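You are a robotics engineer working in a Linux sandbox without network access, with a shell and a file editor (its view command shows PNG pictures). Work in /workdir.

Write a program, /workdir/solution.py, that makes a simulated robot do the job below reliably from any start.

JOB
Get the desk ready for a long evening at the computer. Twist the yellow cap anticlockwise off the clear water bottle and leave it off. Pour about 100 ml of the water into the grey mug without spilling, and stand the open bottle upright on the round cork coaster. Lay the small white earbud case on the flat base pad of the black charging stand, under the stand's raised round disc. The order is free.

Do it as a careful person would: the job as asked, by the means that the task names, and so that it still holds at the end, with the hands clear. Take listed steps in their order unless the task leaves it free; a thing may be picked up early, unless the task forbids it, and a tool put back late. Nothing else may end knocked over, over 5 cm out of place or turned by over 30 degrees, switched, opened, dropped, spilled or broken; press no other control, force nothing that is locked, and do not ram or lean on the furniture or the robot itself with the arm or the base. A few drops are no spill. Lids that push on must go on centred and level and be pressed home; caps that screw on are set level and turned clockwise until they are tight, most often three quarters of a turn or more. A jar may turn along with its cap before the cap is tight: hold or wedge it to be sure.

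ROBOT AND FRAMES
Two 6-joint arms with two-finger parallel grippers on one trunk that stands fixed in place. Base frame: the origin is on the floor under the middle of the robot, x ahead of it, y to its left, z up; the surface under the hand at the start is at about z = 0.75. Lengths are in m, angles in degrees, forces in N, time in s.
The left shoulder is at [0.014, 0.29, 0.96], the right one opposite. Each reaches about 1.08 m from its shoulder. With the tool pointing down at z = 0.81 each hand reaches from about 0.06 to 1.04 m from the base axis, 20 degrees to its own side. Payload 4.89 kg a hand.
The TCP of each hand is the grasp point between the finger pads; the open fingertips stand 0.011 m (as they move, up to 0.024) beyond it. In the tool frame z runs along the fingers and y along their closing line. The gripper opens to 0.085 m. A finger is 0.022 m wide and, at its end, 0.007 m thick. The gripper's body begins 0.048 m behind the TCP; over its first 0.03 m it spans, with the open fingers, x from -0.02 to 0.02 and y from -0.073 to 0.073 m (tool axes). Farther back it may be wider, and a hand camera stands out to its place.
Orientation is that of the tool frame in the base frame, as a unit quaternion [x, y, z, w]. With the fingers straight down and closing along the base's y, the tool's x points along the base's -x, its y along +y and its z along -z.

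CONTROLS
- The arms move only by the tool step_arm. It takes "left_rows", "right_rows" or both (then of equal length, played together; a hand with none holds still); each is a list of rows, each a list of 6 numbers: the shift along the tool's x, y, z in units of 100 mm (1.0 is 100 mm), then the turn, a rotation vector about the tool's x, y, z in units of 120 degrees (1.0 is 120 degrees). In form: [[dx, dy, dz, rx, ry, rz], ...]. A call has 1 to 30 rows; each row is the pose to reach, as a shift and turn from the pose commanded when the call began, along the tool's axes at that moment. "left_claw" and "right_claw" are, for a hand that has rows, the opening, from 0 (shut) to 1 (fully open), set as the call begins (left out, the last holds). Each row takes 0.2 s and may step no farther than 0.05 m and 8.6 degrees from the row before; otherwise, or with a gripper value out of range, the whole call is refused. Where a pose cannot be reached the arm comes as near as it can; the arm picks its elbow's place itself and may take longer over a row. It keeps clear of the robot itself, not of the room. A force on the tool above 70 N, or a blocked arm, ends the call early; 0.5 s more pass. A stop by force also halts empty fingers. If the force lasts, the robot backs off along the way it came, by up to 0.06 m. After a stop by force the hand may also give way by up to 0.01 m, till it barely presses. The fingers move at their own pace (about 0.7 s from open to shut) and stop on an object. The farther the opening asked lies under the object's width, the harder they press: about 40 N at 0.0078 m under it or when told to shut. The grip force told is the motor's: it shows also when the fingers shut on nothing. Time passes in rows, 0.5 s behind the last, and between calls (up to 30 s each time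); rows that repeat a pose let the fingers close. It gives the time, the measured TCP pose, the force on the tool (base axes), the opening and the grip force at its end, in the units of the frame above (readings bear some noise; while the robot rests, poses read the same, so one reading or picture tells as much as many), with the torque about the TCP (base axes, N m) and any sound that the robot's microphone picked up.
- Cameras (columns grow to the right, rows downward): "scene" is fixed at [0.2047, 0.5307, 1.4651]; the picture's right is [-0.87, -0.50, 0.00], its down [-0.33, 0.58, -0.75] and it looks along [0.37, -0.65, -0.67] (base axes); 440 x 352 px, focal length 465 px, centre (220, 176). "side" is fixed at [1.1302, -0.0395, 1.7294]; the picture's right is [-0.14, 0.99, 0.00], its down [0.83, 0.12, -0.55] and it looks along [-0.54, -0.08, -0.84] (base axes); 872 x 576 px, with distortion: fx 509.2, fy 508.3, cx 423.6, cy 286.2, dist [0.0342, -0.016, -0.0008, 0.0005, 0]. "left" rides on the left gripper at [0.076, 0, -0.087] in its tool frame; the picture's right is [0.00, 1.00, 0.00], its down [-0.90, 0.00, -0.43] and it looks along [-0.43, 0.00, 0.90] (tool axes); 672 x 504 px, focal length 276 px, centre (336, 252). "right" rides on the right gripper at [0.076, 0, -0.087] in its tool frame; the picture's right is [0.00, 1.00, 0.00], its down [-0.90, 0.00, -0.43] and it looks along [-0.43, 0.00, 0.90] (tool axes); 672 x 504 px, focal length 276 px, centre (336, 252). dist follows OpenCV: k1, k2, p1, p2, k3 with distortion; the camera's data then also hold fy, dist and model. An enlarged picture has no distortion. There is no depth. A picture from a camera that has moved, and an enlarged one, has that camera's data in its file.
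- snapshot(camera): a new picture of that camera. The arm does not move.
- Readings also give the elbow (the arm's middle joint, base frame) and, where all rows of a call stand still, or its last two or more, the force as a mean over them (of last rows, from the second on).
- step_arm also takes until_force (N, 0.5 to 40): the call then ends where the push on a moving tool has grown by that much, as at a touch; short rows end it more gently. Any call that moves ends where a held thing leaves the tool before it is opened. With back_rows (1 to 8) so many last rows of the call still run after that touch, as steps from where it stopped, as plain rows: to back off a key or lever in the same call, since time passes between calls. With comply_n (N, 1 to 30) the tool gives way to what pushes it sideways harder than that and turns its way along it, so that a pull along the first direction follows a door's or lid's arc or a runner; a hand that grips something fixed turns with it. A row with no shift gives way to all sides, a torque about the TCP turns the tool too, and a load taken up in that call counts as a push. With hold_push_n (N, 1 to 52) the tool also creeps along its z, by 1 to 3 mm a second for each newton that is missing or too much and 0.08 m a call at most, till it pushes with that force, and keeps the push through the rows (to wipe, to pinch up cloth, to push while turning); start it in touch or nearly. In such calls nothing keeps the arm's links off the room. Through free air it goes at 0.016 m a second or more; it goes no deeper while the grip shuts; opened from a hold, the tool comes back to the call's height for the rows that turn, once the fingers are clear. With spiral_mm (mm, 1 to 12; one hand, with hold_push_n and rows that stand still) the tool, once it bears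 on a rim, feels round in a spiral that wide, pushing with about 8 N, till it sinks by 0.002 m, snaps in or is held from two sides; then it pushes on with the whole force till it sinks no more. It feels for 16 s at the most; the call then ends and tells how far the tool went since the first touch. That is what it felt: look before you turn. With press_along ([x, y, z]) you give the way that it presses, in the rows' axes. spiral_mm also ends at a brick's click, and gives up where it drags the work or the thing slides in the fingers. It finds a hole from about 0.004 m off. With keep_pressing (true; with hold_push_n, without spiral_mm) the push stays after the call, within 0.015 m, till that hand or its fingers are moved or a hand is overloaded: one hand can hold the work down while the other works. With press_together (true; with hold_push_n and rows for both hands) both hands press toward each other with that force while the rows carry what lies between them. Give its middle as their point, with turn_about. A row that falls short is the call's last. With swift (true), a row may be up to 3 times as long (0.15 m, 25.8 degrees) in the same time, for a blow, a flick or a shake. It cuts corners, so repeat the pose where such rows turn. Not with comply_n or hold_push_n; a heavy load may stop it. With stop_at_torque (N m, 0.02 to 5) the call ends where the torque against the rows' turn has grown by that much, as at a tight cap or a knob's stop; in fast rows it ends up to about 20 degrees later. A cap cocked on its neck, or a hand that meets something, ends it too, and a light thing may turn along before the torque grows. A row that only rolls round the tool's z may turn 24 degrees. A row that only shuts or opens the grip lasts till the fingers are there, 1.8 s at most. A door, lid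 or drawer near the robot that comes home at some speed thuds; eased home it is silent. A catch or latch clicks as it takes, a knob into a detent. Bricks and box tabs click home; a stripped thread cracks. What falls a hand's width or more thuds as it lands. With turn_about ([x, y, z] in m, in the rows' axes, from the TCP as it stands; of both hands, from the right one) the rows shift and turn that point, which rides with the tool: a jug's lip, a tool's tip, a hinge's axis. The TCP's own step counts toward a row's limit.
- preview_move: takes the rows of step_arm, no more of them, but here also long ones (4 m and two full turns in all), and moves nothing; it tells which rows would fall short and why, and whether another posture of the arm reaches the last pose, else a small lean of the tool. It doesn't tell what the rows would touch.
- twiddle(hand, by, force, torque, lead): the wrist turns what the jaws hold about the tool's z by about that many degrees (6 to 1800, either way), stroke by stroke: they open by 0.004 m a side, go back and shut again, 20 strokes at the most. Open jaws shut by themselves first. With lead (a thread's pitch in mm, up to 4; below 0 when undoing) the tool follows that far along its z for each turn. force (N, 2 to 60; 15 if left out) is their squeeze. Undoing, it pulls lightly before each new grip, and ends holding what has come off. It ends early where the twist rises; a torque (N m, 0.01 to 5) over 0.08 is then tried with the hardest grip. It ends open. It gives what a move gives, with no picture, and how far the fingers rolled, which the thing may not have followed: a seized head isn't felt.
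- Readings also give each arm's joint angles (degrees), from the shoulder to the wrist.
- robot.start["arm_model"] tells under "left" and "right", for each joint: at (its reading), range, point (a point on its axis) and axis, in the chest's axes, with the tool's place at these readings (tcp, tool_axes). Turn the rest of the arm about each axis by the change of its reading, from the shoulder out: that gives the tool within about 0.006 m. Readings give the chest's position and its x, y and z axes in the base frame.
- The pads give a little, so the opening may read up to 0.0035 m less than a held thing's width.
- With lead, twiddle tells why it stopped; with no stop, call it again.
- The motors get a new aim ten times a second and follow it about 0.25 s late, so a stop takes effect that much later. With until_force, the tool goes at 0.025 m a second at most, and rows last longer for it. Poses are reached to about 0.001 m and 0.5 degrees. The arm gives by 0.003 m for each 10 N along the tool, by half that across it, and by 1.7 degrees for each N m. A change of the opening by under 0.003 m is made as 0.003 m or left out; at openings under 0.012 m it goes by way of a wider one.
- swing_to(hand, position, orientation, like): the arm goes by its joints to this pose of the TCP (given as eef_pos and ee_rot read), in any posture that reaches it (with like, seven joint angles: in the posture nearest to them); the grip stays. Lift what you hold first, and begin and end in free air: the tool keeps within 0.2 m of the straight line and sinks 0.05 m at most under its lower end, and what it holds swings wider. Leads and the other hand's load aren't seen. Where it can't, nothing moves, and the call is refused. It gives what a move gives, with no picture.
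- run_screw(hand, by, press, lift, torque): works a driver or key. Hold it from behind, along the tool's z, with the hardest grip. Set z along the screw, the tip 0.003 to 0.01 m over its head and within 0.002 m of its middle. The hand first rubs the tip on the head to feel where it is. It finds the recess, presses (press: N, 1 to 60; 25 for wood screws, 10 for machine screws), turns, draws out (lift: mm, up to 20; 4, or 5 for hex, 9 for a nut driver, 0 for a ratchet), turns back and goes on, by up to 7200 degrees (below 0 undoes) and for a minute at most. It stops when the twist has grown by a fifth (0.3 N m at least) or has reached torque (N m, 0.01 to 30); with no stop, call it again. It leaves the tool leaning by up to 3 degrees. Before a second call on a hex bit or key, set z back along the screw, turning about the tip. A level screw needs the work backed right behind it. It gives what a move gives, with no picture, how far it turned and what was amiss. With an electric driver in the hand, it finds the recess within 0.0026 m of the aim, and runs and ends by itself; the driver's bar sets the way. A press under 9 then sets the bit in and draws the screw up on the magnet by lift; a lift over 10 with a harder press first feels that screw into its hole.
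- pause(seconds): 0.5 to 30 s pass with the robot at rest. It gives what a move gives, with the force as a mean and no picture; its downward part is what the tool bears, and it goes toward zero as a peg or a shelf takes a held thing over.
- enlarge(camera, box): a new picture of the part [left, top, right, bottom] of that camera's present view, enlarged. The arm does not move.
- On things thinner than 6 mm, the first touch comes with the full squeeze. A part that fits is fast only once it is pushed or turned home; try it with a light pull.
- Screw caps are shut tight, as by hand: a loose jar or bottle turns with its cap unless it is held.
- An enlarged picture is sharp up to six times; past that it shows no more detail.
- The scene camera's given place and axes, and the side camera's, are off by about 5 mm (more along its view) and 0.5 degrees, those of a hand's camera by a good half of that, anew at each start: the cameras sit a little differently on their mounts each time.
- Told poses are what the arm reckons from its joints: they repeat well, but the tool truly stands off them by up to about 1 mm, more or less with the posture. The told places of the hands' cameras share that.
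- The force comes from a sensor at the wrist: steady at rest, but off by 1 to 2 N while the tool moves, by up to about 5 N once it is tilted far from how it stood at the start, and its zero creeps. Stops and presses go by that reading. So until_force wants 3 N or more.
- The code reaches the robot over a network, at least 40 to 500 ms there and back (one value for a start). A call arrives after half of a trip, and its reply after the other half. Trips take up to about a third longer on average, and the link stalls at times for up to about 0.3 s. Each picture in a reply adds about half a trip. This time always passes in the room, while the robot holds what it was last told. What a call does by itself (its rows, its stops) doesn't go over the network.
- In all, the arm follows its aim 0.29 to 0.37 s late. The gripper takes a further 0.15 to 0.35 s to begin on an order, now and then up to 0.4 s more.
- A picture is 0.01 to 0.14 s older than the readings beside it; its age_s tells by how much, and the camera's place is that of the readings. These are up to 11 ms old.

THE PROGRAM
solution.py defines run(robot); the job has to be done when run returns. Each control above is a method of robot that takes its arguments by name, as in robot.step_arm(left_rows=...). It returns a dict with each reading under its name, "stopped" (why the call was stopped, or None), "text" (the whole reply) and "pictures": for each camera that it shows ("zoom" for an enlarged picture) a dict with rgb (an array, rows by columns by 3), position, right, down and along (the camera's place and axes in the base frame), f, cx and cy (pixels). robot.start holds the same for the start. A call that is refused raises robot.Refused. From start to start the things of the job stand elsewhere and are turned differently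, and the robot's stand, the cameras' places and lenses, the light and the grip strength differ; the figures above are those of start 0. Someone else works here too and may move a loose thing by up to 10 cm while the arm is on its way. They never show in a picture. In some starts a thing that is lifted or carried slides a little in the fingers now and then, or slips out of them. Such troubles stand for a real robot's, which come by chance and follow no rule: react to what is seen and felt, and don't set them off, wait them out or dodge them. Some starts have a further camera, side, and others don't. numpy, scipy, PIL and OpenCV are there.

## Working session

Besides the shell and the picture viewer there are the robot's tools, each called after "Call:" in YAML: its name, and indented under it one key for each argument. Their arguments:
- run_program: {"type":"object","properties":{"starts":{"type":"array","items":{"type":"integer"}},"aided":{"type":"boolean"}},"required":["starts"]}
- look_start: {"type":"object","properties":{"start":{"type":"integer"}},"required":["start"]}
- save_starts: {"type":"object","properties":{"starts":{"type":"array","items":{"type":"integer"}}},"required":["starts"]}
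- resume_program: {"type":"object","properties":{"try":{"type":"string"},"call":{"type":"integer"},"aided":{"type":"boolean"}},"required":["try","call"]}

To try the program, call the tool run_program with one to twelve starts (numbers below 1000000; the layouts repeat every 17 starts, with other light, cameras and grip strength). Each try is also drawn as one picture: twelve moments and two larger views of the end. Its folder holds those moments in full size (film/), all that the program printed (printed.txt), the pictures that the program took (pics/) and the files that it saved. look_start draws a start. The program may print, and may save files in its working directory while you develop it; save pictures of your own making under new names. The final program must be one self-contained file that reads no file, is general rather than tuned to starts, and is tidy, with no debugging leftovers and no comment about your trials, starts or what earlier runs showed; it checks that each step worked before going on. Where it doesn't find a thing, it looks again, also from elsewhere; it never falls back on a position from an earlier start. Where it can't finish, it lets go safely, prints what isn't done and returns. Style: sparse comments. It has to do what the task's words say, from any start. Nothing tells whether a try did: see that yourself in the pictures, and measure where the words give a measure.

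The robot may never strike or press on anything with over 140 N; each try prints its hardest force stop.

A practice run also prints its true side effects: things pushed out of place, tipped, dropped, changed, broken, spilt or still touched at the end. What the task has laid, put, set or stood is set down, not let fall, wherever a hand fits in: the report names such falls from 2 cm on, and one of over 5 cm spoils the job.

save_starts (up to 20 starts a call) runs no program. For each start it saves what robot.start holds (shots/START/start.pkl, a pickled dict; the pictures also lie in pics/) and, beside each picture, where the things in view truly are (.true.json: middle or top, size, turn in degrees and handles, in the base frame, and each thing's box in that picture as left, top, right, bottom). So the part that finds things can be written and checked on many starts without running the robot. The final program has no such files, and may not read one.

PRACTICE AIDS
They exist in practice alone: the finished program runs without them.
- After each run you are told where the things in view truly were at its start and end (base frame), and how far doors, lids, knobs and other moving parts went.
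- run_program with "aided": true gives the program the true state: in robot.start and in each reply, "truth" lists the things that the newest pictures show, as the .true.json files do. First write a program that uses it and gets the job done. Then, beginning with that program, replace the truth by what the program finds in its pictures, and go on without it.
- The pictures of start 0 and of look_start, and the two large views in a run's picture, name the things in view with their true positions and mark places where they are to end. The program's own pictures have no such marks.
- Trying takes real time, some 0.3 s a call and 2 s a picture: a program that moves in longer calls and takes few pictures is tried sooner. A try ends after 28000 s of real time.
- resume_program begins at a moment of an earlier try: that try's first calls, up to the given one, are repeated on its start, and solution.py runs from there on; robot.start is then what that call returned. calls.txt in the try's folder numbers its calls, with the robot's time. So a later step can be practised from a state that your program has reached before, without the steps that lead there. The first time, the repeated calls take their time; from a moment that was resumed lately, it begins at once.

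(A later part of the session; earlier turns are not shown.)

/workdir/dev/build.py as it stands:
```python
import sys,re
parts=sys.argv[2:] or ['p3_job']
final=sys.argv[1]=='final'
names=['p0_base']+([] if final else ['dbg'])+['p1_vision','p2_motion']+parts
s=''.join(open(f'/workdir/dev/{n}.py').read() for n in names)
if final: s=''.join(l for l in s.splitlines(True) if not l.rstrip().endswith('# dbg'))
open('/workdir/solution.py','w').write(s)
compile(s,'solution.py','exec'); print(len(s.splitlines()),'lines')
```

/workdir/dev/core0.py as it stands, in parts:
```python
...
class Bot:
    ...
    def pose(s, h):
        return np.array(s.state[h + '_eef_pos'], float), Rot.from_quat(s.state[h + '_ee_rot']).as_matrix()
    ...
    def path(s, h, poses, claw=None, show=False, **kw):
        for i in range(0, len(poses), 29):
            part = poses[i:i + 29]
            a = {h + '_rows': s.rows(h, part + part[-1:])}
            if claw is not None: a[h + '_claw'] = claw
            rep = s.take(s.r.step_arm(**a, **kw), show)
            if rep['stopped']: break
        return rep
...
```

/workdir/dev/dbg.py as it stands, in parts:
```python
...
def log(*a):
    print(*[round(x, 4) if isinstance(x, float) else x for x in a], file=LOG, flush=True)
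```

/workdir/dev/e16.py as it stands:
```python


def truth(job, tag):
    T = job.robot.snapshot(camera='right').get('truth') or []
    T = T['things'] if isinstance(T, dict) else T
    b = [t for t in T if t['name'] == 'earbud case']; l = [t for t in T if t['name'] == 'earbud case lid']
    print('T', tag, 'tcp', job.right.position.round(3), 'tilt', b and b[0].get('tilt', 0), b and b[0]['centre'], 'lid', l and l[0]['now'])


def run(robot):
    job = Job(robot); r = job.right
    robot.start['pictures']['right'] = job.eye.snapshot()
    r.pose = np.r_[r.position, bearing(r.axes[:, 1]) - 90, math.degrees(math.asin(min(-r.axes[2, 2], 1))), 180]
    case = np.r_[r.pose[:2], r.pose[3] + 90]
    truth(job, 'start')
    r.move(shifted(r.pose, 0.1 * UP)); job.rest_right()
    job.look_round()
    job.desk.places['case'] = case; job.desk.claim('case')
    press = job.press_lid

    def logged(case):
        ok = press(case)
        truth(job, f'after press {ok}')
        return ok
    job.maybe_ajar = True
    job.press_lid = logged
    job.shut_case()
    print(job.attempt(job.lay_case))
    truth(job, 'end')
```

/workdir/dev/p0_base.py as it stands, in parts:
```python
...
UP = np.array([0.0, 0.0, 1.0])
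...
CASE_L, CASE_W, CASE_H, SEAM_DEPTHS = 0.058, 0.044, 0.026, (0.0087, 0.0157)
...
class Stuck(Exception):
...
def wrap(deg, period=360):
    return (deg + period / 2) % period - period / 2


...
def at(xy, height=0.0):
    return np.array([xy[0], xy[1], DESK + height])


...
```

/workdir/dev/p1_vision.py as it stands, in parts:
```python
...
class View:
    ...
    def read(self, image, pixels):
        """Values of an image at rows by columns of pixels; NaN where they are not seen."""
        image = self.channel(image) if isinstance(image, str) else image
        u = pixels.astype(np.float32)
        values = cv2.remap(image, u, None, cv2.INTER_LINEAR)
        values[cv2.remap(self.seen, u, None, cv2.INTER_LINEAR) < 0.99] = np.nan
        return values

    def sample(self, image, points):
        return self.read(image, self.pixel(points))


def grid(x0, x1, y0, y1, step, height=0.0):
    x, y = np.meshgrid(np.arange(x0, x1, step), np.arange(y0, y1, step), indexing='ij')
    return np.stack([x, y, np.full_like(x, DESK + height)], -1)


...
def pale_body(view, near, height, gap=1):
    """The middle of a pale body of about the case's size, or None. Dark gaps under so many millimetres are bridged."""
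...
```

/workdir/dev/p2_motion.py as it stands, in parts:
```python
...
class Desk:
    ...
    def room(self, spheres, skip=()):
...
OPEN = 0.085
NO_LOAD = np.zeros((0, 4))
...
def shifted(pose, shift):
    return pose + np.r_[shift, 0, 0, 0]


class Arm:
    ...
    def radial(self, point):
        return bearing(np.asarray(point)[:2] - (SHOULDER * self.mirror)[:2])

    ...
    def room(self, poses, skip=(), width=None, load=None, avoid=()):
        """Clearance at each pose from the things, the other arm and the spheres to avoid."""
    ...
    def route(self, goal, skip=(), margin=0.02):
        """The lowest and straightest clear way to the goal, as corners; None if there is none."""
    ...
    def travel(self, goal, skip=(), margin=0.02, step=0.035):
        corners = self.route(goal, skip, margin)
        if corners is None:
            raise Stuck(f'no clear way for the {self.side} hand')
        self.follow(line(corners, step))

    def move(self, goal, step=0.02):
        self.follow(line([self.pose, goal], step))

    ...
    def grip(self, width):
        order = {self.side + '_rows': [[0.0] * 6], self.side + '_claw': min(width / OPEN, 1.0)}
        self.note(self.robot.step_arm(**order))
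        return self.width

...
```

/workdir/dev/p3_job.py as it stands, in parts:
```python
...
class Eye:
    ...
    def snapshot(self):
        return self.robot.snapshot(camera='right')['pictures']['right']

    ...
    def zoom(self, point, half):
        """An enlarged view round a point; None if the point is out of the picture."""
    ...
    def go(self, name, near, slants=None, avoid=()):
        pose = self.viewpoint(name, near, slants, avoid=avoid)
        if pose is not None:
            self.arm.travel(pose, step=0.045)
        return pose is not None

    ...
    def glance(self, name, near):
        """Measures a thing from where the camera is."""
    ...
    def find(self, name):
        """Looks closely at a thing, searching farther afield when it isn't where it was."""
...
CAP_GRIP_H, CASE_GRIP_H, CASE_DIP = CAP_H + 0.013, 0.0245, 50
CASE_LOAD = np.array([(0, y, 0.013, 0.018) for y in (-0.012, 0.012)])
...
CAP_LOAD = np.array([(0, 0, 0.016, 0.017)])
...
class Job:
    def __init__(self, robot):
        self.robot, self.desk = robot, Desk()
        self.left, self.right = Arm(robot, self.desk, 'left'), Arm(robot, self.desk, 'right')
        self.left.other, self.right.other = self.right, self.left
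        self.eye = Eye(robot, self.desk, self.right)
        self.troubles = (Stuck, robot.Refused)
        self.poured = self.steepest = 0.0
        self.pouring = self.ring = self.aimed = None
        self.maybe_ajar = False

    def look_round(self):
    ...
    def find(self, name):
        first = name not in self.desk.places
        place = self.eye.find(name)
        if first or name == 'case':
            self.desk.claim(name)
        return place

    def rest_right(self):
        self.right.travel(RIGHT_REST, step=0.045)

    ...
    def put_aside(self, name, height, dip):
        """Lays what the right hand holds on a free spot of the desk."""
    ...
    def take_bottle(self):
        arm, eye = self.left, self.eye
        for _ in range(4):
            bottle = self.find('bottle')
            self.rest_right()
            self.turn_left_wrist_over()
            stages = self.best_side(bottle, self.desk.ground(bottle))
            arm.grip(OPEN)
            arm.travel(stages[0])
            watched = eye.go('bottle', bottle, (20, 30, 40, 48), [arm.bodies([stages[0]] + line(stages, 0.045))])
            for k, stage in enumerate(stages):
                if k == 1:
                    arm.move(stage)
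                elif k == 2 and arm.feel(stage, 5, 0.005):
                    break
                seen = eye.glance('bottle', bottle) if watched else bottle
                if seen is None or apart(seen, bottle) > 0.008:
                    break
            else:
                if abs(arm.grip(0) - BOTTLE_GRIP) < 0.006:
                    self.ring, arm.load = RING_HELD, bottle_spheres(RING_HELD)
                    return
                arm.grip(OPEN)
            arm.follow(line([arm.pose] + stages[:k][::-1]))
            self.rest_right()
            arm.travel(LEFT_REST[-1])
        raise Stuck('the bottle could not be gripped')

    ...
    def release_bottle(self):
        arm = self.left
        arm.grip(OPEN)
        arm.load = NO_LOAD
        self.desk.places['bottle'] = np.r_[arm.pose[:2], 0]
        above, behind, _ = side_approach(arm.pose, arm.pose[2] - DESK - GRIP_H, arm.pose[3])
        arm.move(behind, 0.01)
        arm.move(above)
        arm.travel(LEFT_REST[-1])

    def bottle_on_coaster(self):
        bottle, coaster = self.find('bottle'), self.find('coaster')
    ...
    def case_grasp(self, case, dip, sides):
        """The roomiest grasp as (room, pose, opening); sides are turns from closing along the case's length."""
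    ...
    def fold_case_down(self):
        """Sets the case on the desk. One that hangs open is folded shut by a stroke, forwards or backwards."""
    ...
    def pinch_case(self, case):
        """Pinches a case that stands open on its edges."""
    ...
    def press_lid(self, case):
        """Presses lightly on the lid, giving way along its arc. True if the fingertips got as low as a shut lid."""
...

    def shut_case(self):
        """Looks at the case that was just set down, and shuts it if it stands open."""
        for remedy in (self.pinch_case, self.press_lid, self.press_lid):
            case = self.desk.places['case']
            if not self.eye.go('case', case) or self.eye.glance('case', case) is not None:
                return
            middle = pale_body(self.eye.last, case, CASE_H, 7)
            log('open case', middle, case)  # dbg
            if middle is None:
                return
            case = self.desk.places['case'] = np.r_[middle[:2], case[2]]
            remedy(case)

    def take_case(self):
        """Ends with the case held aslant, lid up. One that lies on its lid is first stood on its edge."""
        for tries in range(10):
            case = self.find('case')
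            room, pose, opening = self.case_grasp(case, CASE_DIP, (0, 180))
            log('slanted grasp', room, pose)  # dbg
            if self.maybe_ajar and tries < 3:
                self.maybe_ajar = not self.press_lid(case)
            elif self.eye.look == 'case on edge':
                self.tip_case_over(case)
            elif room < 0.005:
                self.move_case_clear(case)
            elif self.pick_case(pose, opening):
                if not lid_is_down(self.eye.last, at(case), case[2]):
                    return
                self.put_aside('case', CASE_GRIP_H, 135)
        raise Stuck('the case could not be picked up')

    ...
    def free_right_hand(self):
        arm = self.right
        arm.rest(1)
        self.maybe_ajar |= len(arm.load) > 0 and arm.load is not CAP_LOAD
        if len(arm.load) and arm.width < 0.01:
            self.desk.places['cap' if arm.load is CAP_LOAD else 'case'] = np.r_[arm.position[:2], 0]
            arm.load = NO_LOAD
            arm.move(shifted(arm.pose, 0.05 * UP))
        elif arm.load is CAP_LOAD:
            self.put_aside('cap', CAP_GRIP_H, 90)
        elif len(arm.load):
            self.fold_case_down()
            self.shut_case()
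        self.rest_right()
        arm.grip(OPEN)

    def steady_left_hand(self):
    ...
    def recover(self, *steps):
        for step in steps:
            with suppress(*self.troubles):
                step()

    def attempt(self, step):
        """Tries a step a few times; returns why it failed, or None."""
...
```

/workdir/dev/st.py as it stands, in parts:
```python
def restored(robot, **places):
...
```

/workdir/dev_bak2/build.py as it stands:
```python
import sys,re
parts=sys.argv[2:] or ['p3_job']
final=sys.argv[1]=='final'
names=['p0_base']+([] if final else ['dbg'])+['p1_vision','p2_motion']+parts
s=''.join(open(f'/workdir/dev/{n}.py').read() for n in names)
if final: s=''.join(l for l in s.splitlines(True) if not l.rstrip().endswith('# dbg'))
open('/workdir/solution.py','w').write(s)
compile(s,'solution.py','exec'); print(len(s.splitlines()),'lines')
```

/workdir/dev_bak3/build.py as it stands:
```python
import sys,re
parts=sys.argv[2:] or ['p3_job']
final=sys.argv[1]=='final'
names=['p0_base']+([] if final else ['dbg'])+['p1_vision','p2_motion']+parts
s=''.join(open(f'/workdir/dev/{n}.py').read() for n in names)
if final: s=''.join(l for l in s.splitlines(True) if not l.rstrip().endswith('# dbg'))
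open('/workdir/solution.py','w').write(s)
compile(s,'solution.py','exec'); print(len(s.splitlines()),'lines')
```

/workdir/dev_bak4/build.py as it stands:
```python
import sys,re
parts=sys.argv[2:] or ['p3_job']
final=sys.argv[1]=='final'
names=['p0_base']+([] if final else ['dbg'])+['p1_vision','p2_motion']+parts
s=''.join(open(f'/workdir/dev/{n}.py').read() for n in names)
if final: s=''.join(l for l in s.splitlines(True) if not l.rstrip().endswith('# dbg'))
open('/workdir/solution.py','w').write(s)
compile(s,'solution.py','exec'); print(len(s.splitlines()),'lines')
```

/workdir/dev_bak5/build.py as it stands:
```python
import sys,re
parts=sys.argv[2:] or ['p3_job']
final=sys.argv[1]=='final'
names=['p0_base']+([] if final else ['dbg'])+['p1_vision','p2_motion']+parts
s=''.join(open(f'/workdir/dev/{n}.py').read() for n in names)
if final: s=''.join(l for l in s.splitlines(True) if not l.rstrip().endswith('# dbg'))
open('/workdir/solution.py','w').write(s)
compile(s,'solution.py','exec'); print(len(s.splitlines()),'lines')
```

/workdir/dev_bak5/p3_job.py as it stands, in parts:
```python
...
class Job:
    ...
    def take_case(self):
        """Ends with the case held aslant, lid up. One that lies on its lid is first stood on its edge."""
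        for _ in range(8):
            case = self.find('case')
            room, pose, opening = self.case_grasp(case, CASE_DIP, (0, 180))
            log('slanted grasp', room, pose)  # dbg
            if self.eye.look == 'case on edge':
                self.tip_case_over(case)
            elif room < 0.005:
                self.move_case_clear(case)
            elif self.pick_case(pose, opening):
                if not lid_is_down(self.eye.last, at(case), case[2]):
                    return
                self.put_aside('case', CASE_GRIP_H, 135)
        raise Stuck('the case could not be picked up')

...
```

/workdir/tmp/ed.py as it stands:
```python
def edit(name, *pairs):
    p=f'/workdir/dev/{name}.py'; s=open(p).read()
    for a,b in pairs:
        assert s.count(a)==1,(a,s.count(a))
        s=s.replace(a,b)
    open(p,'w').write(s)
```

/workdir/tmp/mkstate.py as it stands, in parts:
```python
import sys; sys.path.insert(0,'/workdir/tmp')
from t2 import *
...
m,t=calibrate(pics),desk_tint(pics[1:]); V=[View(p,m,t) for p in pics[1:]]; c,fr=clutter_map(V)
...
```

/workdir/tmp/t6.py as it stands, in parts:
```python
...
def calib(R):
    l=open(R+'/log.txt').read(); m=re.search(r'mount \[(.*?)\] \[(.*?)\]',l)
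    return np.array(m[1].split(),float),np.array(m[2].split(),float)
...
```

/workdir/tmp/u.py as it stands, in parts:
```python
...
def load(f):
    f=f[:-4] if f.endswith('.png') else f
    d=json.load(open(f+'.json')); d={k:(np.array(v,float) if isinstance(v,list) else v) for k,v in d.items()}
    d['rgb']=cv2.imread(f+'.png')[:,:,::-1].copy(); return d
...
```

Call:
resume_program:
  try: "031_start12"
  call: 53
  aided: true

```text
start 12: the program ran to its end; ended at 564 s after 278 calls; force stops 0; side effects: none; picture: runs/042_start12/film.png
truly, at the start (base frame, m): water bottle middle [0.576, 0.076, 0.856], turned -8.0 degrees; mug middle [0.683, -0.239, 0.797], turned -3.0 degrees; coaster top [0.573, 0.302, 0.756], turned -73.0 degrees; earbud case middle [0.645, -0.034, 0.758], turned -177.0 degrees; charging stand base pad top [0.997, -0.024, 0.767], turned -79.0 degrees; lid middle [0.576, 0.076, 0.96], turned -8.0 degrees; earbud case lid middle [0.645, -0.034, 0.771], turned to -0.0 degrees (shut 0.0, open 105.0); pen middle [0.733, -0.1, 0.755], turned -88.0 degrees; long watch strap middle [0.777, -0.1, 0.752], turned to 0.8 degrees (shut -20.0, open 75.0); smart watch middle [0.775, -0.035, 0.755], turned 2.0 degrees; coaster middle [0.573, 0.302, 0.753], turned -73.0 degrees; red usb stick middle [0.765, -0.326, 0.754], turned 45.0 degrees
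truly, at the end (base frame, m): water bottle middle [0.576, 0.076, 0.856], turned -8.0 degrees; mug middle [0.683, -0.239, 0.797], turned -3.0 degrees; coaster top [0.573, 0.302, 0.756], turned -73.0 degrees; earbud case middle [0.603, -0.084, 0.758], turned -60.0 degrees; charging stand base pad top [0.997, -0.024, 0.767], turned -79.0 degrees
truly, parts that move: earbud case lid turns from 0 (shut) to 105 (open) degrees: -0 at the start, -0 to 53.8 on the way, 53.8 at the end; long watch strap turns from -20 (shut) to 75 (open) degrees: 0.8 at the start, 0.8 to 0.8 on the way, 0.8 at the end; buckle watch strap turns from -20 (shut) to 75 (open) degrees: 0.9 at the start, 0.9 to 0.9 on the way, 0.9 at the end; control key slides from 0 (shut) to 4 (open) mm: -0 at the start, -0 to -0 on the way, -0 at the end; system key slides from 0 (shut) to 4 (open) mm: -0 at the start, -0 to -0 on the way, -0 at the end; alt key slides from 0 (shut) to 4 (open) mm: -0 at the start, -0 to -0 on the way, -0 at the end; shift key slides from 0 (shut) to 4 (open) mm: -0 at the start, -0 to -0 on the way, -0 at the end; letter z key slides from 0 (shut) to 4 (open) mm: -0 at the start, -0 to -0 on the way, -0 at the end
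T start tcp [ 0.581 -0.1    0.92 ] tilt 0 [0.603, -0.084, 0.758] lid 53.8
the case was not found
T end tcp [ 0.45  -0.419  1.202] tilt 0 [0.603, -0.084, 0.758] lid []
```

```bash
cd /workdir && python3 - <<'E'
import sys; sys.path.insert(0,'/workdir/tmp')
from ed import edit
s=open('/workdir/dev/p3_job.py').read()
a=s.index('    def shut_case(self):'); b=s.index('    def take_case(self):')
edit('p3_job',(s[a:b],'''    def shut_case(self):
        """Makes sure that a case which has slid or slipped is shut."""
        for tries in range(3):
            case = self.desk.places['case']
            if not self.eye.go('case', case):
                return
            seen = self.eye.glance('case', case)
            middle = pale_body(self.eye.last, case, CASE_H, 7) if seen is None else seen
            log('open case', seen, middle, case)  # dbg
            if middle is None:
                return
            case = self.desk.places['case'] = np.r_[middle[:2], case[2]]
            if seen is None and not tries:
                self.pinch_case(case)
            elif self.press_lid(case):
                return

'''),
('''        for tries in range(10):
            case = self.find('case')
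''','''        for _ in range(8):
            case = self.find('case')
'''),
('''            if self.maybe_ajar and tries < 3:
                self.maybe_ajar = not self.press_lid(case)
            elif self.eye.look == 'case on edge':
''','''            if self.eye.look == 'case on edge':
'''),
('''        self.maybe_ajar = False
''',''),
('''        self.maybe_ajar |= len(arm.load) > 0 and arm.load is not CAP_LOAD
        if len(arm.load) and arm.width < 0.01:
            self.desk.places['cap' if arm.load is CAP_LOAD else 'case'] = np.r_[arm.position[:2], 0]
            arm.load = NO_LOAD
            arm.move(shifted(arm.pose, 0.05 * UP))
        elif arm.load is CAP_LOAD:
            self.put_aside('cap', CAP_GRIP_H, 90)
        elif len(arm.load):
            self.fold_case_down()
            self.shut_case()
        self.rest_right()
        arm.grip(OPEN)
''','''        name = 'cap' if arm.load is CAP_LOAD else 'case' if len(arm.load) else None
        if name and arm.width < 0.01:
            self.desk.places[name] = np.r_[arm.position[:2], arm.pose[3] + 90]
            arm.load = NO_LOAD
            arm.move(shifted(arm.pose, 0.05 * UP))
        elif name == 'cap':
            self.put_aside('cap', CAP_GRIP_H, 90)
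        elif name == 'case':
            self.fold_case_down()
        if name == 'case':
            self.recover(self.shut_case)
        self.rest_right()
        arm.grip(OPEN)
'''),
('''        arm.grip(0)
        if arm.room(way, ('top', 'case')).min() < 0.003 or arm.route(above) is None:
            return False
        arm.travel(above)
''','''        if arm.room(way, ('top', 'case'), 0.001).min() < 0.003:
            raise Stuck('there is no room over the case')
        arm.travel(above)
        arm.grip(0)
'''),
('''        arm.move(above)
        return shut
''','''        arm.move(above)
        arm.grip(OPEN)
        return shut
'''))
E
sed -i '/maybe_ajar/d' dev/e16.py;  python3 dev/build.py dev p3_job e16; sed -n 118,137p runs/029_start119/calls.txt | tr '\n' ';'
```

```text
1611 lines
118 249.4 s step_arm;119 253.2 s step_arm;120 253.4 s enlarge;121 255.2 s pause;122 258.3 s step_arm;123 260.9 s step_arm;124 262.1 s step_arm;125 264.4 s step_arm;126 265.8 s step_arm;127 267.0 s step_arm;128 268.1 s step_arm;129 269.9 s step_arm;130 271.2 s step_arm;131 272.4 s step_arm;132 273.5 s step_arm;133 274.6 s step_arm;134 276.0 s step_arm;135 277.9 s step_arm;136 281.4 s step_arm;137 282.6 s step_arm;
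```

Call:
resume_program:
  try: "031_start12"
  call: 53
  aided: true

```text
start 12: the program ran to its end; ended at 554 s after 276 calls; force stops 0; side effects: none; picture: runs/043_start12/film.png
truly, at the start (base frame, m): water bottle middle [0.576, 0.076, 0.856], turned -8.0 degrees; mug middle [0.683, -0.239, 0.797], turned -3.0 degrees; coaster top [0.573, 0.302, 0.756], turned -73.0 degrees; earbud case middle [0.645, -0.034, 0.758], turned -177.0 degrees; charging stand base pad top [0.997, -0.024, 0.767], turned -79.0 degrees; lid middle [0.576, 0.076, 0.96], turned -8.0 degrees; earbud case lid middle [0.645, -0.034, 0.771], turned to -0.0 degrees (shut 0.0, open 105.0); pen middle [0.733, -0.1, 0.755], turned -88.0 degrees; long watch strap middle [0.777, -0.1, 0.752], turned to 0.8 degrees (shut -20.0, open 75.0); smart watch middle [0.775, -0.035, 0.755], turned 2.0 degrees; coaster middle [0.573, 0.302, 0.753], turned -73.0 degrees; red usb stick middle [0.765, -0.326, 0.754], turned 45.0 degrees
truly, at the end (base frame, m): water bottle middle [0.576, 0.076, 0.856], turned -8.0 degrees; mug middle [0.683, -0.239, 0.797], turned -3.0 degrees; coaster top [0.573, 0.302, 0.756], turned -73.0 degrees; earbud case middle [0.603, -0.084, 0.758], turned -60.0 degrees; charging stand base pad top [0.997, -0.024, 0.767], turned -79.0 degrees
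truly, parts that move: earbud case lid turns from 0 (shut) to 105 (open) degrees: -0 at the start, -0 to 53.8 on the way, 53.8 at the end; long watch strap turns from -20 (shut) to 75 (open) degrees: 0.8 at the start, 0.8 to 0.8 on the way, 0.8 at the end; buckle watch strap turns from -20 (shut) to 75 (open) degrees: 0.9 at the start, 0.9 to 0.9 on the way, 0.9 at the end; control key slides from 0 (shut) to 4 (open) mm: -0 at the start, -0 to -0 on the way, -0 at the end; system key slides from 0 (shut) to 4 (open) mm: -0 at the start, -0 to -0 on the way, -0 at the end; alt key slides from 0 (shut) to 4 (open) mm: -0 at the start, -0 to -0 on the way, -0 at the end; shift key slides from 0 (shut) to 4 (open) mm: -0 at the start, -0 to -0 on the way, -0 at the end; letter z key slides from 0 (shut) to 4 (open) mm: -0 at the start, -0 to -0 on the way, -0 at the end
T start tcp [ 0.581 -0.1    0.92 ] tilt 0 [0.603, -0.084, 0.758] lid 53.8
the case was not found
T end tcp [ 0.45  -0.42   1.199] tilt 0 [0.603, -0.084, 0.758] lid []
```

```bash
cd /workdir && grep -vE '^(stand|glance stand|glance mug)' runs/043_start12/log.txt | head -14 | cut -c1-220; cat runs/043_start12/printed.txt
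```

```text
mount [-0.0013  0.0014 -0.0052  0.0003  0.0023  0.0135] [1.0303 1.024  0.9426]
survey 0.472 {'bottle': array([0.572, 0.062, 0.   ]), 'mug': array([ 0.664, -0.24 ,  0.   ]), 'coaster': array([0.574, 0.299, 0.   ]), 'case': array([  0.602,  -0.084, -60.   ])}
glance coaster [0.574 0.299] [0.5735 0.301  0.    ] coaster
glance case [ 0.5806 -0.1004] None
open case None None [  0.5806  -0.1004 121.5399]
on pad None [ 0.9986 -0.0256 10.9707]
glance case [ 0.5806 -0.1004] [  0.6     -0.0866 -59.5867] case
slanted grasp 0.02 [  0.5974  -0.0881   0.7745  30.4133  50.     180.    ]
case not picked
seam 0.0085 0.014368057
glance case [ 0.6    -0.0866] None
seam 0.009 0.014076233
glance case (np.float64(0.6044609697159871), np.float64(-0.08507378142693611)) None
seam 0.0123 0.01944542
T start tcp [ 0.581 -0.1    0.92 ] tilt 0 [0.603, -0.084, 0.758] lid 53.8
the case was not found
T end tcp [ 0.45  -0.42   1.199] tilt 0 [0.603, -0.084, 0.758] lid []
```

```bash
cd /workdir && cat tmp/t2.py | head -20; ls runs/043_start12/pics | grep zoom.png | head -5; cat > tmp/t32.py <<'E'
import sys,warnings; sys.path.insert(0,'/workdir/tmp'); warnings.simplefilter('ignore')
from t6 import *
R='/workdir/runs/043_start12'; m,t=calib(R)
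fs=sorted(glob.glob(R+'/pics/*zoom.png'))[2:4]
out=[]
for f in fs:
    v=View(load(f),m,t); near=[0.5806,-0.1004]
    points = grid(near[0] - 0.095, near[0] + 0.095, near[1] - 0.09, near[1] + 0.09, 0.001, CASE_H)
    light=v.sample('light',points); pale=(np.nan_to_num(light) > np.nanpercentile(light, [50, 98]).mean()).astype(np.uint8)
    for step, size in ((cv2.MORPH_CLOSE, 7), (cv2.MORPH_OPEN, 13)):
        pale = cv2.morphologyEx(pale, step, np.ones((size, size), np.uint8))
    n,l=cv2.connectedComponents(pale)
    print(f,[( (l==k).sum()*1e-6/(CASE_L*CASE_W), np.median(light[l==k])-np.nanmedian(light)) for k in range(1,n)])
    out.append(np.hstack([cv2.resize(cv2.imread(f),(500,380)),cv2.resize(np.dstack([pale*255]*3),(360,380))]))
cv2.imwrite('/workdir/tmp/a.png',np.vstack(out))
E
python3 tmp/t32.py
```

```text
import sys; sys.path.insert(0,'/workdir/tmp')
from u import load, mont, glob, json
import time,pickle
log=lambda *a: None
exec(open('/workdir/dev/p0_base.py').read()+open('/workdir/dev/p1_vision.py').read())
np.set_printoptions(suppress=True,precision=1,linewidth=200)
def getrun(R):
    import os
    T=json.load(open(R+'/truth.json'))
    pics=[load(f) for f in sorted(glob.glob(R+'/pics/*_right.png'))]
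    c=R+'/cal.pkl'
    if not os.path.exists(c): pickle.dump((calibrate(pics),desk_tint(pics)),open(c,'wb'))
    m,tint=pickle.load(open(c,'rb'))
    V=[View(p,m,tint) for p in pics[1:]]
    tr={'bottle':np.r_[T['lid']['centre'][:2],0],'mug':np.r_[(np.array(T['mug']['centre'])-0.019*heading(T['mug']['yaw']))[:2],0],'coaster':np.r_[T['coaster_top']['top'][:2],0],'case':np.r_[T['earbud case']['centre'][:2],T['earbud case']['yaw']]}
    pad=np.array(T['charging stand base pad_top']['top']); tr['puck']=np.r_[(pad+spin(11)@PUCK)[:2],0]; tr['stand']=np.r_[pad[:2],11]
    return V,tr,T
if __name__=='__main__':
  for R in sorted(glob.glob('/workdir/runs/009_*')):
    V,tr,T=getrun(R); out=[]
090_zoom.png
092_zoom.png
095_zoom.png
097_zoom.png
099_zoom.png
/workdir/runs/043_start12/pics/095_zoom.png [(np.float64(0.734717868338558), np.float32(0.6304655))]
/workdir/runs/043_start12/pics/097_zoom.png []
```

View /workdir/tmp/a.png

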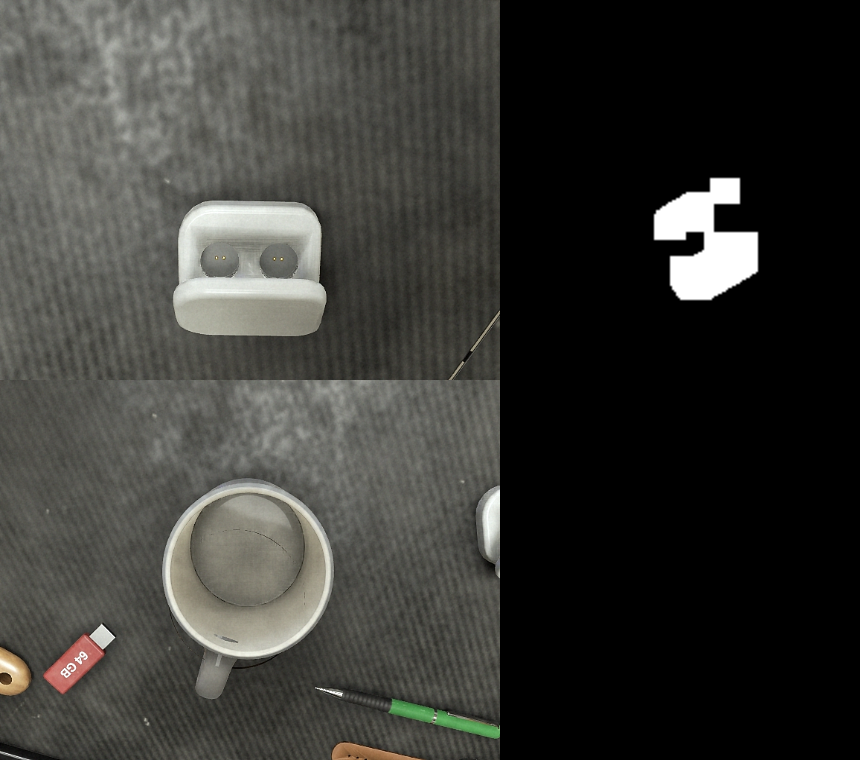

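```bash
cd /workdir && sed -i 's/pale_body(self.eye.last, case, CASE_H, 7)/pale_body(self.eye.last, case, CASE_H, 21)/' dev/p3_job.py && python3 dev/build.py dev p3_job e16 && sed -i 's/MORPH_CLOSE, 7/MORPH_CLOSE, 21/' tmp/t32.py && python3 tmp/t32.py
```

```text
1611 lines
/workdir/runs/043_start12/pics/095_zoom.png [(np.float64(0.37186520376175547), np.float32(0.31057882)), (np.float64(1.0207680250783697), np.float32(0.605546))]
/workdir/runs/043_start12/pics/097_zoom.png []
```

Call:
resume_program:
  try: "031_start12"
  call: 53
  aided: true

```text
start 12: the program ran to its end; ended at 211 s after 71 calls; force stops 0; side effects: none; picture: runs/044_start12/film.png
truly, at the start (base frame, m): water bottle middle [0.576, 0.076, 0.856], turned -8.0 degrees; mug middle [0.683, -0.239, 0.797], turned -3.0 degrees; coaster top [0.573, 0.302, 0.756], turned -73.0 degrees; earbud case middle [0.645, -0.034, 0.758], turned -177.0 degrees; charging stand base pad top [0.997, -0.024, 0.767], turned -79.0 degrees; lid middle [0.576, 0.076, 0.96], turned -8.0 degrees; earbud case lid middle [0.645, -0.034, 0.771], turned to -0.0 degrees (shut 0.0, open 105.0); pen middle [0.733, -0.1, 0.755], turned -88.0 degrees; long watch strap middle [0.777, -0.1, 0.752], turned to 0.8 degrees (shut -20.0, open 75.0); smart watch middle [0.775, -0.035, 0.755], turned 2.0 degrees; coaster middle [0.573, 0.302, 0.753], turned -73.0 degrees; red usb stick middle [0.765, -0.326, 0.754], turned 45.0 degrees
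truly, at the end (base frame, m): water bottle middle [0.576, 0.076, 0.856], turned -8.0 degrees; mug middle [0.683, -0.239, 0.797], turned -3.0 degrees; coaster top [0.573, 0.302, 0.756], turned -73.0 degrees; earbud case middle [0.998, -0.024, 0.775], turned -79.0 degrees; charging stand base pad top [0.997, -0.024, 0.767], turned -79.0 degrees; phone charging disc middle [0.997, 0.005, 0.881], turned to -0.0 degrees (shut 0.0, open 73.0); control key middle [0.859, -0.148, 0.776], slid to -0.0 (shut 0.0, open 0.004); shift key middle [0.877, -0.158, 0.776], slid to -0.0 (shut 0.0, open 0.004); system key middle [0.858, -0.172, 0.776], slid to -0.0 (shut 0.0, open 0.004); caps lock key middle [0.897, -0.154, 0.777], slid to -0.0 (shut 0.0, open 0.004); tab key middle [0.916, -0.153, 0.778], slid to -0.0 (shut 0.0, open 0.004); alt key middle [0.857, -0.195, 0.776], slid to -0.0 (shut 0.0, open 0.004); letter z key middle [0.876, -0.189, 0.776], slid to -0.0 (shut 0.0, open 0.004); letter a key middle [0.895, -0.18, 0.777], slid to -0.0 (shut 0.0, open 0.004); escape key middle [0.935, -0.149, 0.779], slid to -0.0 (shut 0.0, open 0.004); letter q key middle [0.915, -0.176, 0.778], slid to -0.0 (shut 0.0, open 0.004)
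truly, parts that move: earbud case lid turns from 0 (shut) to 105 (open) degrees: -0 at the start, -0 to 67.3 on the way, -0 at the end; long watch strap turns from -20 (shut) to 75 (open) degrees: 0.8 at the start, 0.8 to 0.8 on the way, 0.8 at the end; buckle watch strap turns from -20 (shut) to 75 (open) degrees: 0.9 at the start, 0.9 to 0.9 on the way, 0.9 at the end; control key slides from 0 (shut) to 4 (open) mm: -0 at the start, -0 to -0 on the way, -0 at the end; system key slides from 0 (shut) to 4 (open) mm: -0 at the start, -0 to -0 on the way, -0 at the end; alt key slides from 0 (shut) to 4 (open) mm: -0 at the start, -0 to -0 on the way, -0 at the end; shift key slides from 0 (shut) to 4 (open) mm: -0 at the start, -0 to -0 on the way, -0 at the end; letter z key slides from 0 (shut) to 4 (open) mm: -0 at the start, -0 to -0 on the way, -0 at the end
T start tcp [ 0.581 -0.1    0.92 ] tilt 0 [0.603, -0.084, 0.758] lid 53.8
T after press False tcp [ 0.587 -0.096  0.84 ] tilt 0 [0.597, -0.089, 0.758] lid -0.0
T after press True tcp [ 0.596 -0.089  0.84 ] tilt 0 [0.597, -0.089, 0.758] lid -0.0
None
T end tcp [ 0.825 -0.1    1.023] tilt 0 [0.998, -0.024, 0.775] lid []
```

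```bash
cd /workdir && python3 tmp/mkstate.py 029_start119 && sed -i 's/eye.mount, eye.tint, eye.views, eye.capped = \(.*\), \[None\], False/eye.mount, eye.tint, eye.views, eye.capped = \1, [], False/' dev/st.py && cat > dev/e17.py <<'E'


def short(job, tag):
    T = job.robot.snapshot(camera='right').get('truth') or []
    T = T['things'] if isinstance(T, dict) else T
    b = [t for t in T if t['name'] == 'earbud case']; l = [t for t in T if t['name'] == 'earbud case lid']
    print('T', tag, 'tcp', job.right.position.round(3), 'tilt', b and b[0].get('tilt', 0), b and b[0]['centre'], 'lid', l and l[0]['now'])


def run(robot):
    job = restored(robot, bottle=(0.504, 0.115, 0), stand=(0.947, -0.074, 11), cap=(0.59, -0.08, 0), case=None)
    job.desk.handle = 90
    for name in ('press_lid', 'pinch_case', 'fold_case_down'):
        def logged(*a, step=getattr(job, name), name=name):
            ok = step(*a)
            short(job, f'after {name} {ok}')
            return ok
        setattr(job, name, logged)
    short(job, 'start')
    if job.right.width < 0.062:
        job.right.load = CASE_LOAD
        job.recover(job.free_right_hand)
    else:
        job.desk.places['case'] = np.r_[job.right.pose[:2], job.right.pose[3] + 90]
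        job.shut_case()
    print(job.attempt(job.lay_case))
E
python3 dev/build.py dev p3_job st e17
```

```text
{'bottle': [0.49000000000000016, -0.04399999999999937, 0.0], 'mug': [0.5880000000000003, -0.3839999999999997, 0.0], 'coaster': [0.5040000000000002, 0.11400000000000077, 0.0], 'case': [0.6260000000000003, -0.25399999999999956, 15.0]}
1634 lines
```

Call:
resume_program:
  try: "029_start119"
  call: 120
  aided: true

```text
start 119: the program ran to its end; ended at 398 s after 89 calls; force stops 0; side effects: none; picture: runs/045_start119/film.png
truly, at the start (base frame, m): water bottle middle [0.492, -0.046, 0.856], turned -132.0 degrees; mug middle [0.587, -0.364, 0.797], turned 90.0 degrees; coaster top [0.504, 0.116, 0.756], turned 124.0 degrees; earbud case middle [0.627, -0.252, 0.758], turned -160.0 degrees; charging stand base pad top [0.947, -0.074, 0.767], turned -79.0 degrees; lid middle [0.492, -0.046, 0.96], turned -132.0 degrees; coaster middle [0.504, 0.116, 0.753], turned 124.0 degrees; earbud case lid middle [0.627, -0.252, 0.771], turned to -0.0 degrees (shut 0.0, open 105.0); blue phone middle [0.722, 0.105, 0.754], turned 11.0 degrees
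truly, at the end (base frame, m): water bottle middle [0.504, 0.115, 0.862], turned -129.0 degrees; mug middle [0.587, -0.364, 0.797], turned 90.0 degrees; coaster top [0.503, 0.116, 0.756], turned 124.0 degrees; earbud case middle [0.949, -0.075, 0.775], turned -79.0 degrees; charging stand base pad top [0.947, -0.074, 0.767], turned -79.0 degrees; phone charging disc middle [0.947, -0.045, 0.881], turned to -0.0 degrees (shut 0.0, open 73.0); control key middle [0.809, -0.198, 0.776], slid to -0.0 (shut 0.0, open 0.004); shift key middle [0.827, -0.208, 0.776], slid to -0.0 (shut 0.0, open 0.004); system key middle [0.808, -0.221, 0.776], slid to -0.0 (shut 0.0, open 0.004); caps lock key middle [0.847, -0.204, 0.777], slid to -0.0 (shut 0.0, open 0.004); tab key middle [0.866, -0.202, 0.778], slid to -0.0 (shut 0.0, open 0.004); alt key middle [0.807, -0.245, 0.776], slid to -0.0 (shut 0.0, open 0.004); letter z key middle [0.826, -0.239, 0.776], slid to -0.0 (shut 0.0, open 0.004); letter a key middle [0.845, -0.23, 0.777], slid to -0.0 (shut 0.0, open 0.004); escape key middle [0.885, -0.198, 0.779], slid to -0.0 (shut 0.0, open 0.004); letter q key middle [0.865, -0.226, 0.778], slid to -0.0 (shut 0.0, open 0.004)
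truly, parts that move: earbud case lid turns from 0 (shut) to 105 (open) degrees: -0 at the start, -0.1 to 67.1 on the way, -0 at the end; system key slides from 0 (shut) to 4 (open) mm: -0 at the start, -0 to -0 on the way, -0 at the end; alt key slides from 0 (shut) to 4 (open) mm: -0 at the start, -0 to -0 on the way, -0 at the end; control key slides from 0 (shut) to 4 (open) mm: -0 at the start, -0 to -0 on the way, -0 at the end; shift key slides from 0 (shut) to 4 (open) mm: -0 at the start, -0 to -0 on the way, -0 at the end; letter z key slides from 0 (shut) to 4 (open) mm: -0 at the start, -0 to -0 on the way, -0 at the end; letter x key slides from 0 (shut) to 4 (open) mm: -0 at the start, -0 to -0 on the way, -0 at the end; letter c key slides from 0 (shut) to 4 (open) mm: -0 at the start, -0 to -0 on the way, -0 at the end
T start tcp [ 0.869 -0.092  0.831] tilt 65 [0.888, -0.088, 0.791] lid 51.8
T after fold_case_down None tcp [ 0.62  -0.001  0.915] tilt 117 [0.612, -0.007, 0.773] lid 53.7
T after pinch_case None tcp [ 0.599 -0.017  0.874] tilt 90 [0.603, -0.015, 0.772] lid -0.0
T after press_lid False tcp [ 0.599 -0.018  0.84 ] tilt 90 [0.602, -0.015, 0.772] lid -0.0
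T after press_lid False tcp [ 0.599 -0.019  0.84 ] tilt 90 [0.602, -0.015, 0.772] lid 0.1
None
```

Call:
resume_program:
  try: "029_start119"
  call: 135
  aided: true

```text
start 119: the program crashed; ended at 282 s after 4 calls; force stops 0; side effects: bud case doesn't lie flat; picture: runs/046_start119/film.png
truly, at the start (base frame, m): water bottle middle [0.492, -0.046, 0.856], turned -132.0 degrees; mug middle [0.587, -0.364, 0.797], turned 90.0 degrees; coaster top [0.504, 0.116, 0.756], turned 124.0 degrees; earbud case middle [0.627, -0.252, 0.758], turned -160.0 degrees; charging stand base pad top [0.947, -0.074, 0.767], turned -79.0 degrees; lid middle [0.492, -0.046, 0.96], turned -132.0 degrees; coaster middle [0.504, 0.116, 0.753], turned 124.0 degrees; earbud case lid middle [0.627, -0.252, 0.771], turned to -0.0 degrees (shut 0.0, open 105.0); blue phone middle [0.722, 0.105, 0.754], turned 11.0 degrees
truly, at the end (base frame, m): water bottle middle [0.504, 0.115, 0.862], turned -129.0 degrees; mug middle [0.587, -0.364, 0.797], turned 90.0 degrees; coaster top [0.503, 0.116, 0.756], turned 124.0 degrees; earbud case middle [0.61, 0.011, 0.773], turned -52.0 degrees; charging stand base pad top [0.947, -0.074, 0.767], turned -79.0 degrees; earbud case lid middle [0.585, -0.008, 0.771], turned to 56.1 degrees (shut 0.0, open 105.0); lid middle [0.62, -0.079, 0.756], turned 98.0 degrees; blue phone middle [0.722, 0.105, 0.754], turned 11.0 degrees; buckle watch strap middle [0.723, -0.032, 0.752], turned to 0.9 degrees (shut -20.0, open 75.0); smart watch middle [0.725, -0.085, 0.755], turned 2.0 degrees; coaster middle [0.503, 0.116, 0.753], turned 124.0 degrees; pen middle [0.683, -0.15, 0.755], turned -88.0 degrees; long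 watch strap middle [0.727, -0.15, 0.752], turned to 0.8 degrees (shut -20.0, open 75.0); phone charging disc middle [0.947, -0.045, 0.881], turned to -0.0 degrees (shut 0.0, open 73.0); control key middle [0.809, -0.198, 0.776], slid to -0.0 (shut 0.0, open 0.004); shift key middle [0.827, -0.208, 0.776], slid to -0.0 (shut 0.0, open 0.004)
truly, parts that move: earbud case lid turns from 0 (shut) to 105 (open) degrees: -0 at the start, -0 to 65.9 on the way, 56.1 at the end; system key slides from 0 (shut) to 4 (open) mm: -0 at the start, -0 to -0 on the way, -0 at the end; alt key slides from 0 (shut) to 4 (open) mm: -0 at the start, -0 to -0 on the way, -0 at the end; control key slides from 0 (shut) to 4 (open) mm: -0 at the start, -0 to -0 on the way, -0 at the end; shift key slides from 0 (shut) to 4 (open) mm: -0 at the start, -0 to -0 on the way, -0 at the end; letter z key slides from 0 (shut) to 4 (open) mm: -0 at the start, -0 to -0 on the way, -0 at the end; letter x key slides from 0 (shut) to 4 (open) mm: -0 at the start, -0 to -0 on the way, -0 at the end; letter c key slides from 0 (shut) to 4 (open) mm: -0 at the start, -0 to -0 on the way, -0 at the end
T start tcp [0.616 0.018 0.914] tilt 118 [0.61, 0.011, 0.773] lid 56.1
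Traceback (most recent call last):
  File "solution.py", line 1633, in run
    job.shut_case()
    ~~~~~~~~~~~~~^^
  File "solution.py", line 1475, in shut_case
    self.pinch_case(case)
    ~~~~~~~~~~~~~~~^^^^^^
  File "solution.py", line 1623, in logged
    ok = step(*a)
  File "solution.py", line 1438, in pinch_case
    arm.travel(shifted(pose, 0.05 * UP))
    ~~~~~~~~~~^^^^^^^^^^^^^^^^^^^^^^^^^^
  File "solution.py", line 768, in travel
    raise Stuck(f'no clear way for the {self.side} hand')
<run_path>.Stuck: no clear way for the right hand
```

```bash
cd /workdir && cat runs/046_start119/log.txt | cut -c1-200; grep -E 'open case|pinched' runs/030_start119/log.txt runs/045_start119/log.txt | cut -c1-200; ls runs/046_start119/pics
```

```text
seam 0.0113 0.014773369
glance case [0.6165 0.018 ] None
open case None [0.5977 0.     0.776 ] [  0.6165   0.018  128.0927]
runs/030_start119/log.txt:open case [0.5981 0.0002 0.776 ] [  0.6165   0.018  128.0927]
runs/030_start119/log.txt:pinched 0.0248
runs/030_start119/log.txt:pinched [ 0.5981 -0.0002  0.1246] 0.0601 [{'centre': [0.601, 0.004, 0.772], 'yaw': -52.0, 'tilt': 90, 'foot_top_z': [0.75, 0.794]}, {'centre': [0.59, -0.004, 0.772], 'moves':
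runs/045_start119/log.txt:open case None [ 0.5988 -0.0173  0.776 ] [  0.6205  -0.0003 126.8699]
runs/045_start119/log.txt:pinched 0.0248
runs/045_start119/log.txt:open case [  0.5983  -0.0175 -53.2307] [  0.5983  -0.0175 -53.2307] [  0.5988  -0.0173 126.8699]
runs/045_start119/log.txt:open case [  0.5995  -0.0192 -53.3059] [  0.5995  -0.0192 -53.3059] [  0.5983  -0.0175 126.8699]
166_right.json
166_right.png
168_zoom.json
168_zoom.png
```

```bash
cd /workdir && python3 - <<'E'
import sys; sys.path.insert(0,'/workdir/tmp')
from ed import edit
edit('p3_job',
('''        pose = np.r_[at(case, CASE_W), arm.radial(case) + wrap(case[2] - arm.radial(case), 180), 90, 180]
''','''        pose = shifted(self.case_grasp(case, 90, (90, 270))[1], (CASE_W - CASE_GRIP_H) * UP)
        log('pinch', self.case_grasp(case, 90, (90,)), self.case_grasp(case, 90, (270,)), arm.room([pose]))  # dbg
'''))
E
python3 dev/build.py dev p3_job st e17
```

```text
1635 lines
```

Call:
resume_program:
  try: "029_start119"
  call: 135
  aided: true

```text
start 119: the program ran to its end; ended at 390 s after 68 calls; force stops 0; side effects: none; picture: runs/047_start119/film.png
truly, at the start (base frame, m): water bottle middle [0.492, -0.046, 0.856], turned -132.0 degrees; mug middle [0.587, -0.364, 0.797], turned 90.0 degrees; coaster top [0.504, 0.116, 0.756], turned 124.0 degrees; earbud case middle [0.627, -0.252, 0.758], turned -160.0 degrees; charging stand base pad top [0.947, -0.074, 0.767], turned -79.0 degrees; lid middle [0.492, -0.046, 0.96], turned -132.0 degrees; coaster middle [0.504, 0.116, 0.753], turned 124.0 degrees; earbud case lid middle [0.627, -0.252, 0.771], turned to -0.0 degrees (shut 0.0, open 105.0); blue phone middle [0.722, 0.105, 0.754], turned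 11.0 degrees
truly, at the end (base frame, m): water bottle middle [0.504, 0.115, 0.862], turned -129.0 degrees; mug middle [0.587, -0.364, 0.797], turned 90.0 degrees; coaster top [0.503, 0.116, 0.756], turned 124.0 degrees; earbud case middle [0.948, -0.076, 0.775], turned -79.0 degrees; charging stand base pad top [0.947, -0.074, 0.767], turned -79.0 degrees; phone charging disc middle [0.947, -0.045, 0.881], turned to -0.0 degrees (shut 0.0, open 73.0); control key middle [0.809, -0.198, 0.776], slid to -0.0 (shut 0.0, open 0.004); shift key middle [0.827, -0.208, 0.776], slid to -0.0 (shut 0.0, open 0.004); system key middle [0.808, -0.221, 0.776], slid to -0.0 (shut 0.0, open 0.004); caps lock key middle [0.847, -0.204, 0.777], slid to -0.0 (shut 0.0, open 0.004); tab key middle [0.866, -0.202, 0.778], slid to -0.0 (shut 0.0, open 0.004); alt key middle [0.807, -0.245, 0.776], slid to -0.0 (shut 0.0, open 0.004); letter z key middle [0.826, -0.239, 0.776], slid to -0.0 (shut 0.0, open 0.004); letter a key middle [0.845, -0.23, 0.777], slid to -0.0 (shut 0.0, open 0.004); escape key middle [0.885, -0.198, 0.779], slid to -0.0 (shut 0.0, open 0.004); letter q key middle [0.865, -0.226, 0.778], slid to -0.0 (shut 0.0, open 0.004)
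truly, parts that move: earbud case lid turns from 0 (shut) to 105 (open) degrees: -0 at the start, -0.1 to 56.1 on the way, -0 at the end; buckle watch strap turns from -20 (shut) to 75 (open) degrees: 0.9 at the start, 0.9 to 0.9 on the way, 0.9 at the end; long watch strap turns from -20 (shut) to 75 (open) degrees: 0.8 at the start, 0.8 to 0.8 on the way, 0.8 at the end; control key slides from 0 (shut) to 4 (open) mm: -0 at the start, -0 to -0 on the way, -0 at the end; system key slides from 0 (shut) to 4 (open) mm: -0 at the start, -0 to -0 on the way, -0 at the end; phone charging disc turns from 0 (shut) to 73 (open) degrees: -0 at the start, -0 to -0 on the way, -0 at the end; shift key slides from 0 (shut) to 4 (open) mm: -0 at the start, -0 to -0 on the way, -0 at the end; second alt key slides from 0 (shut) to 4 (open) mm: -0 at the start, -0 to -0 on the way, -0 at the end
T start tcp [0.616 0.018 0.914] tilt 118 [0.61, 0.011, 0.773] lid 56.1
T after pinch_case None tcp [ 0.598 -0.001  0.874] tilt 90 [0.6, 0.003, 0.772] lid -0.0
T after press_lid False tcp [ 0.597 -0.002  0.841] tilt 90 [0.6, 0.003, 0.772] lid -0.0
T after press_lid False tcp [ 0.597 -0.002  0.841] tilt 90 [0.6, 0.003, 0.772] lid -0.0
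None
```

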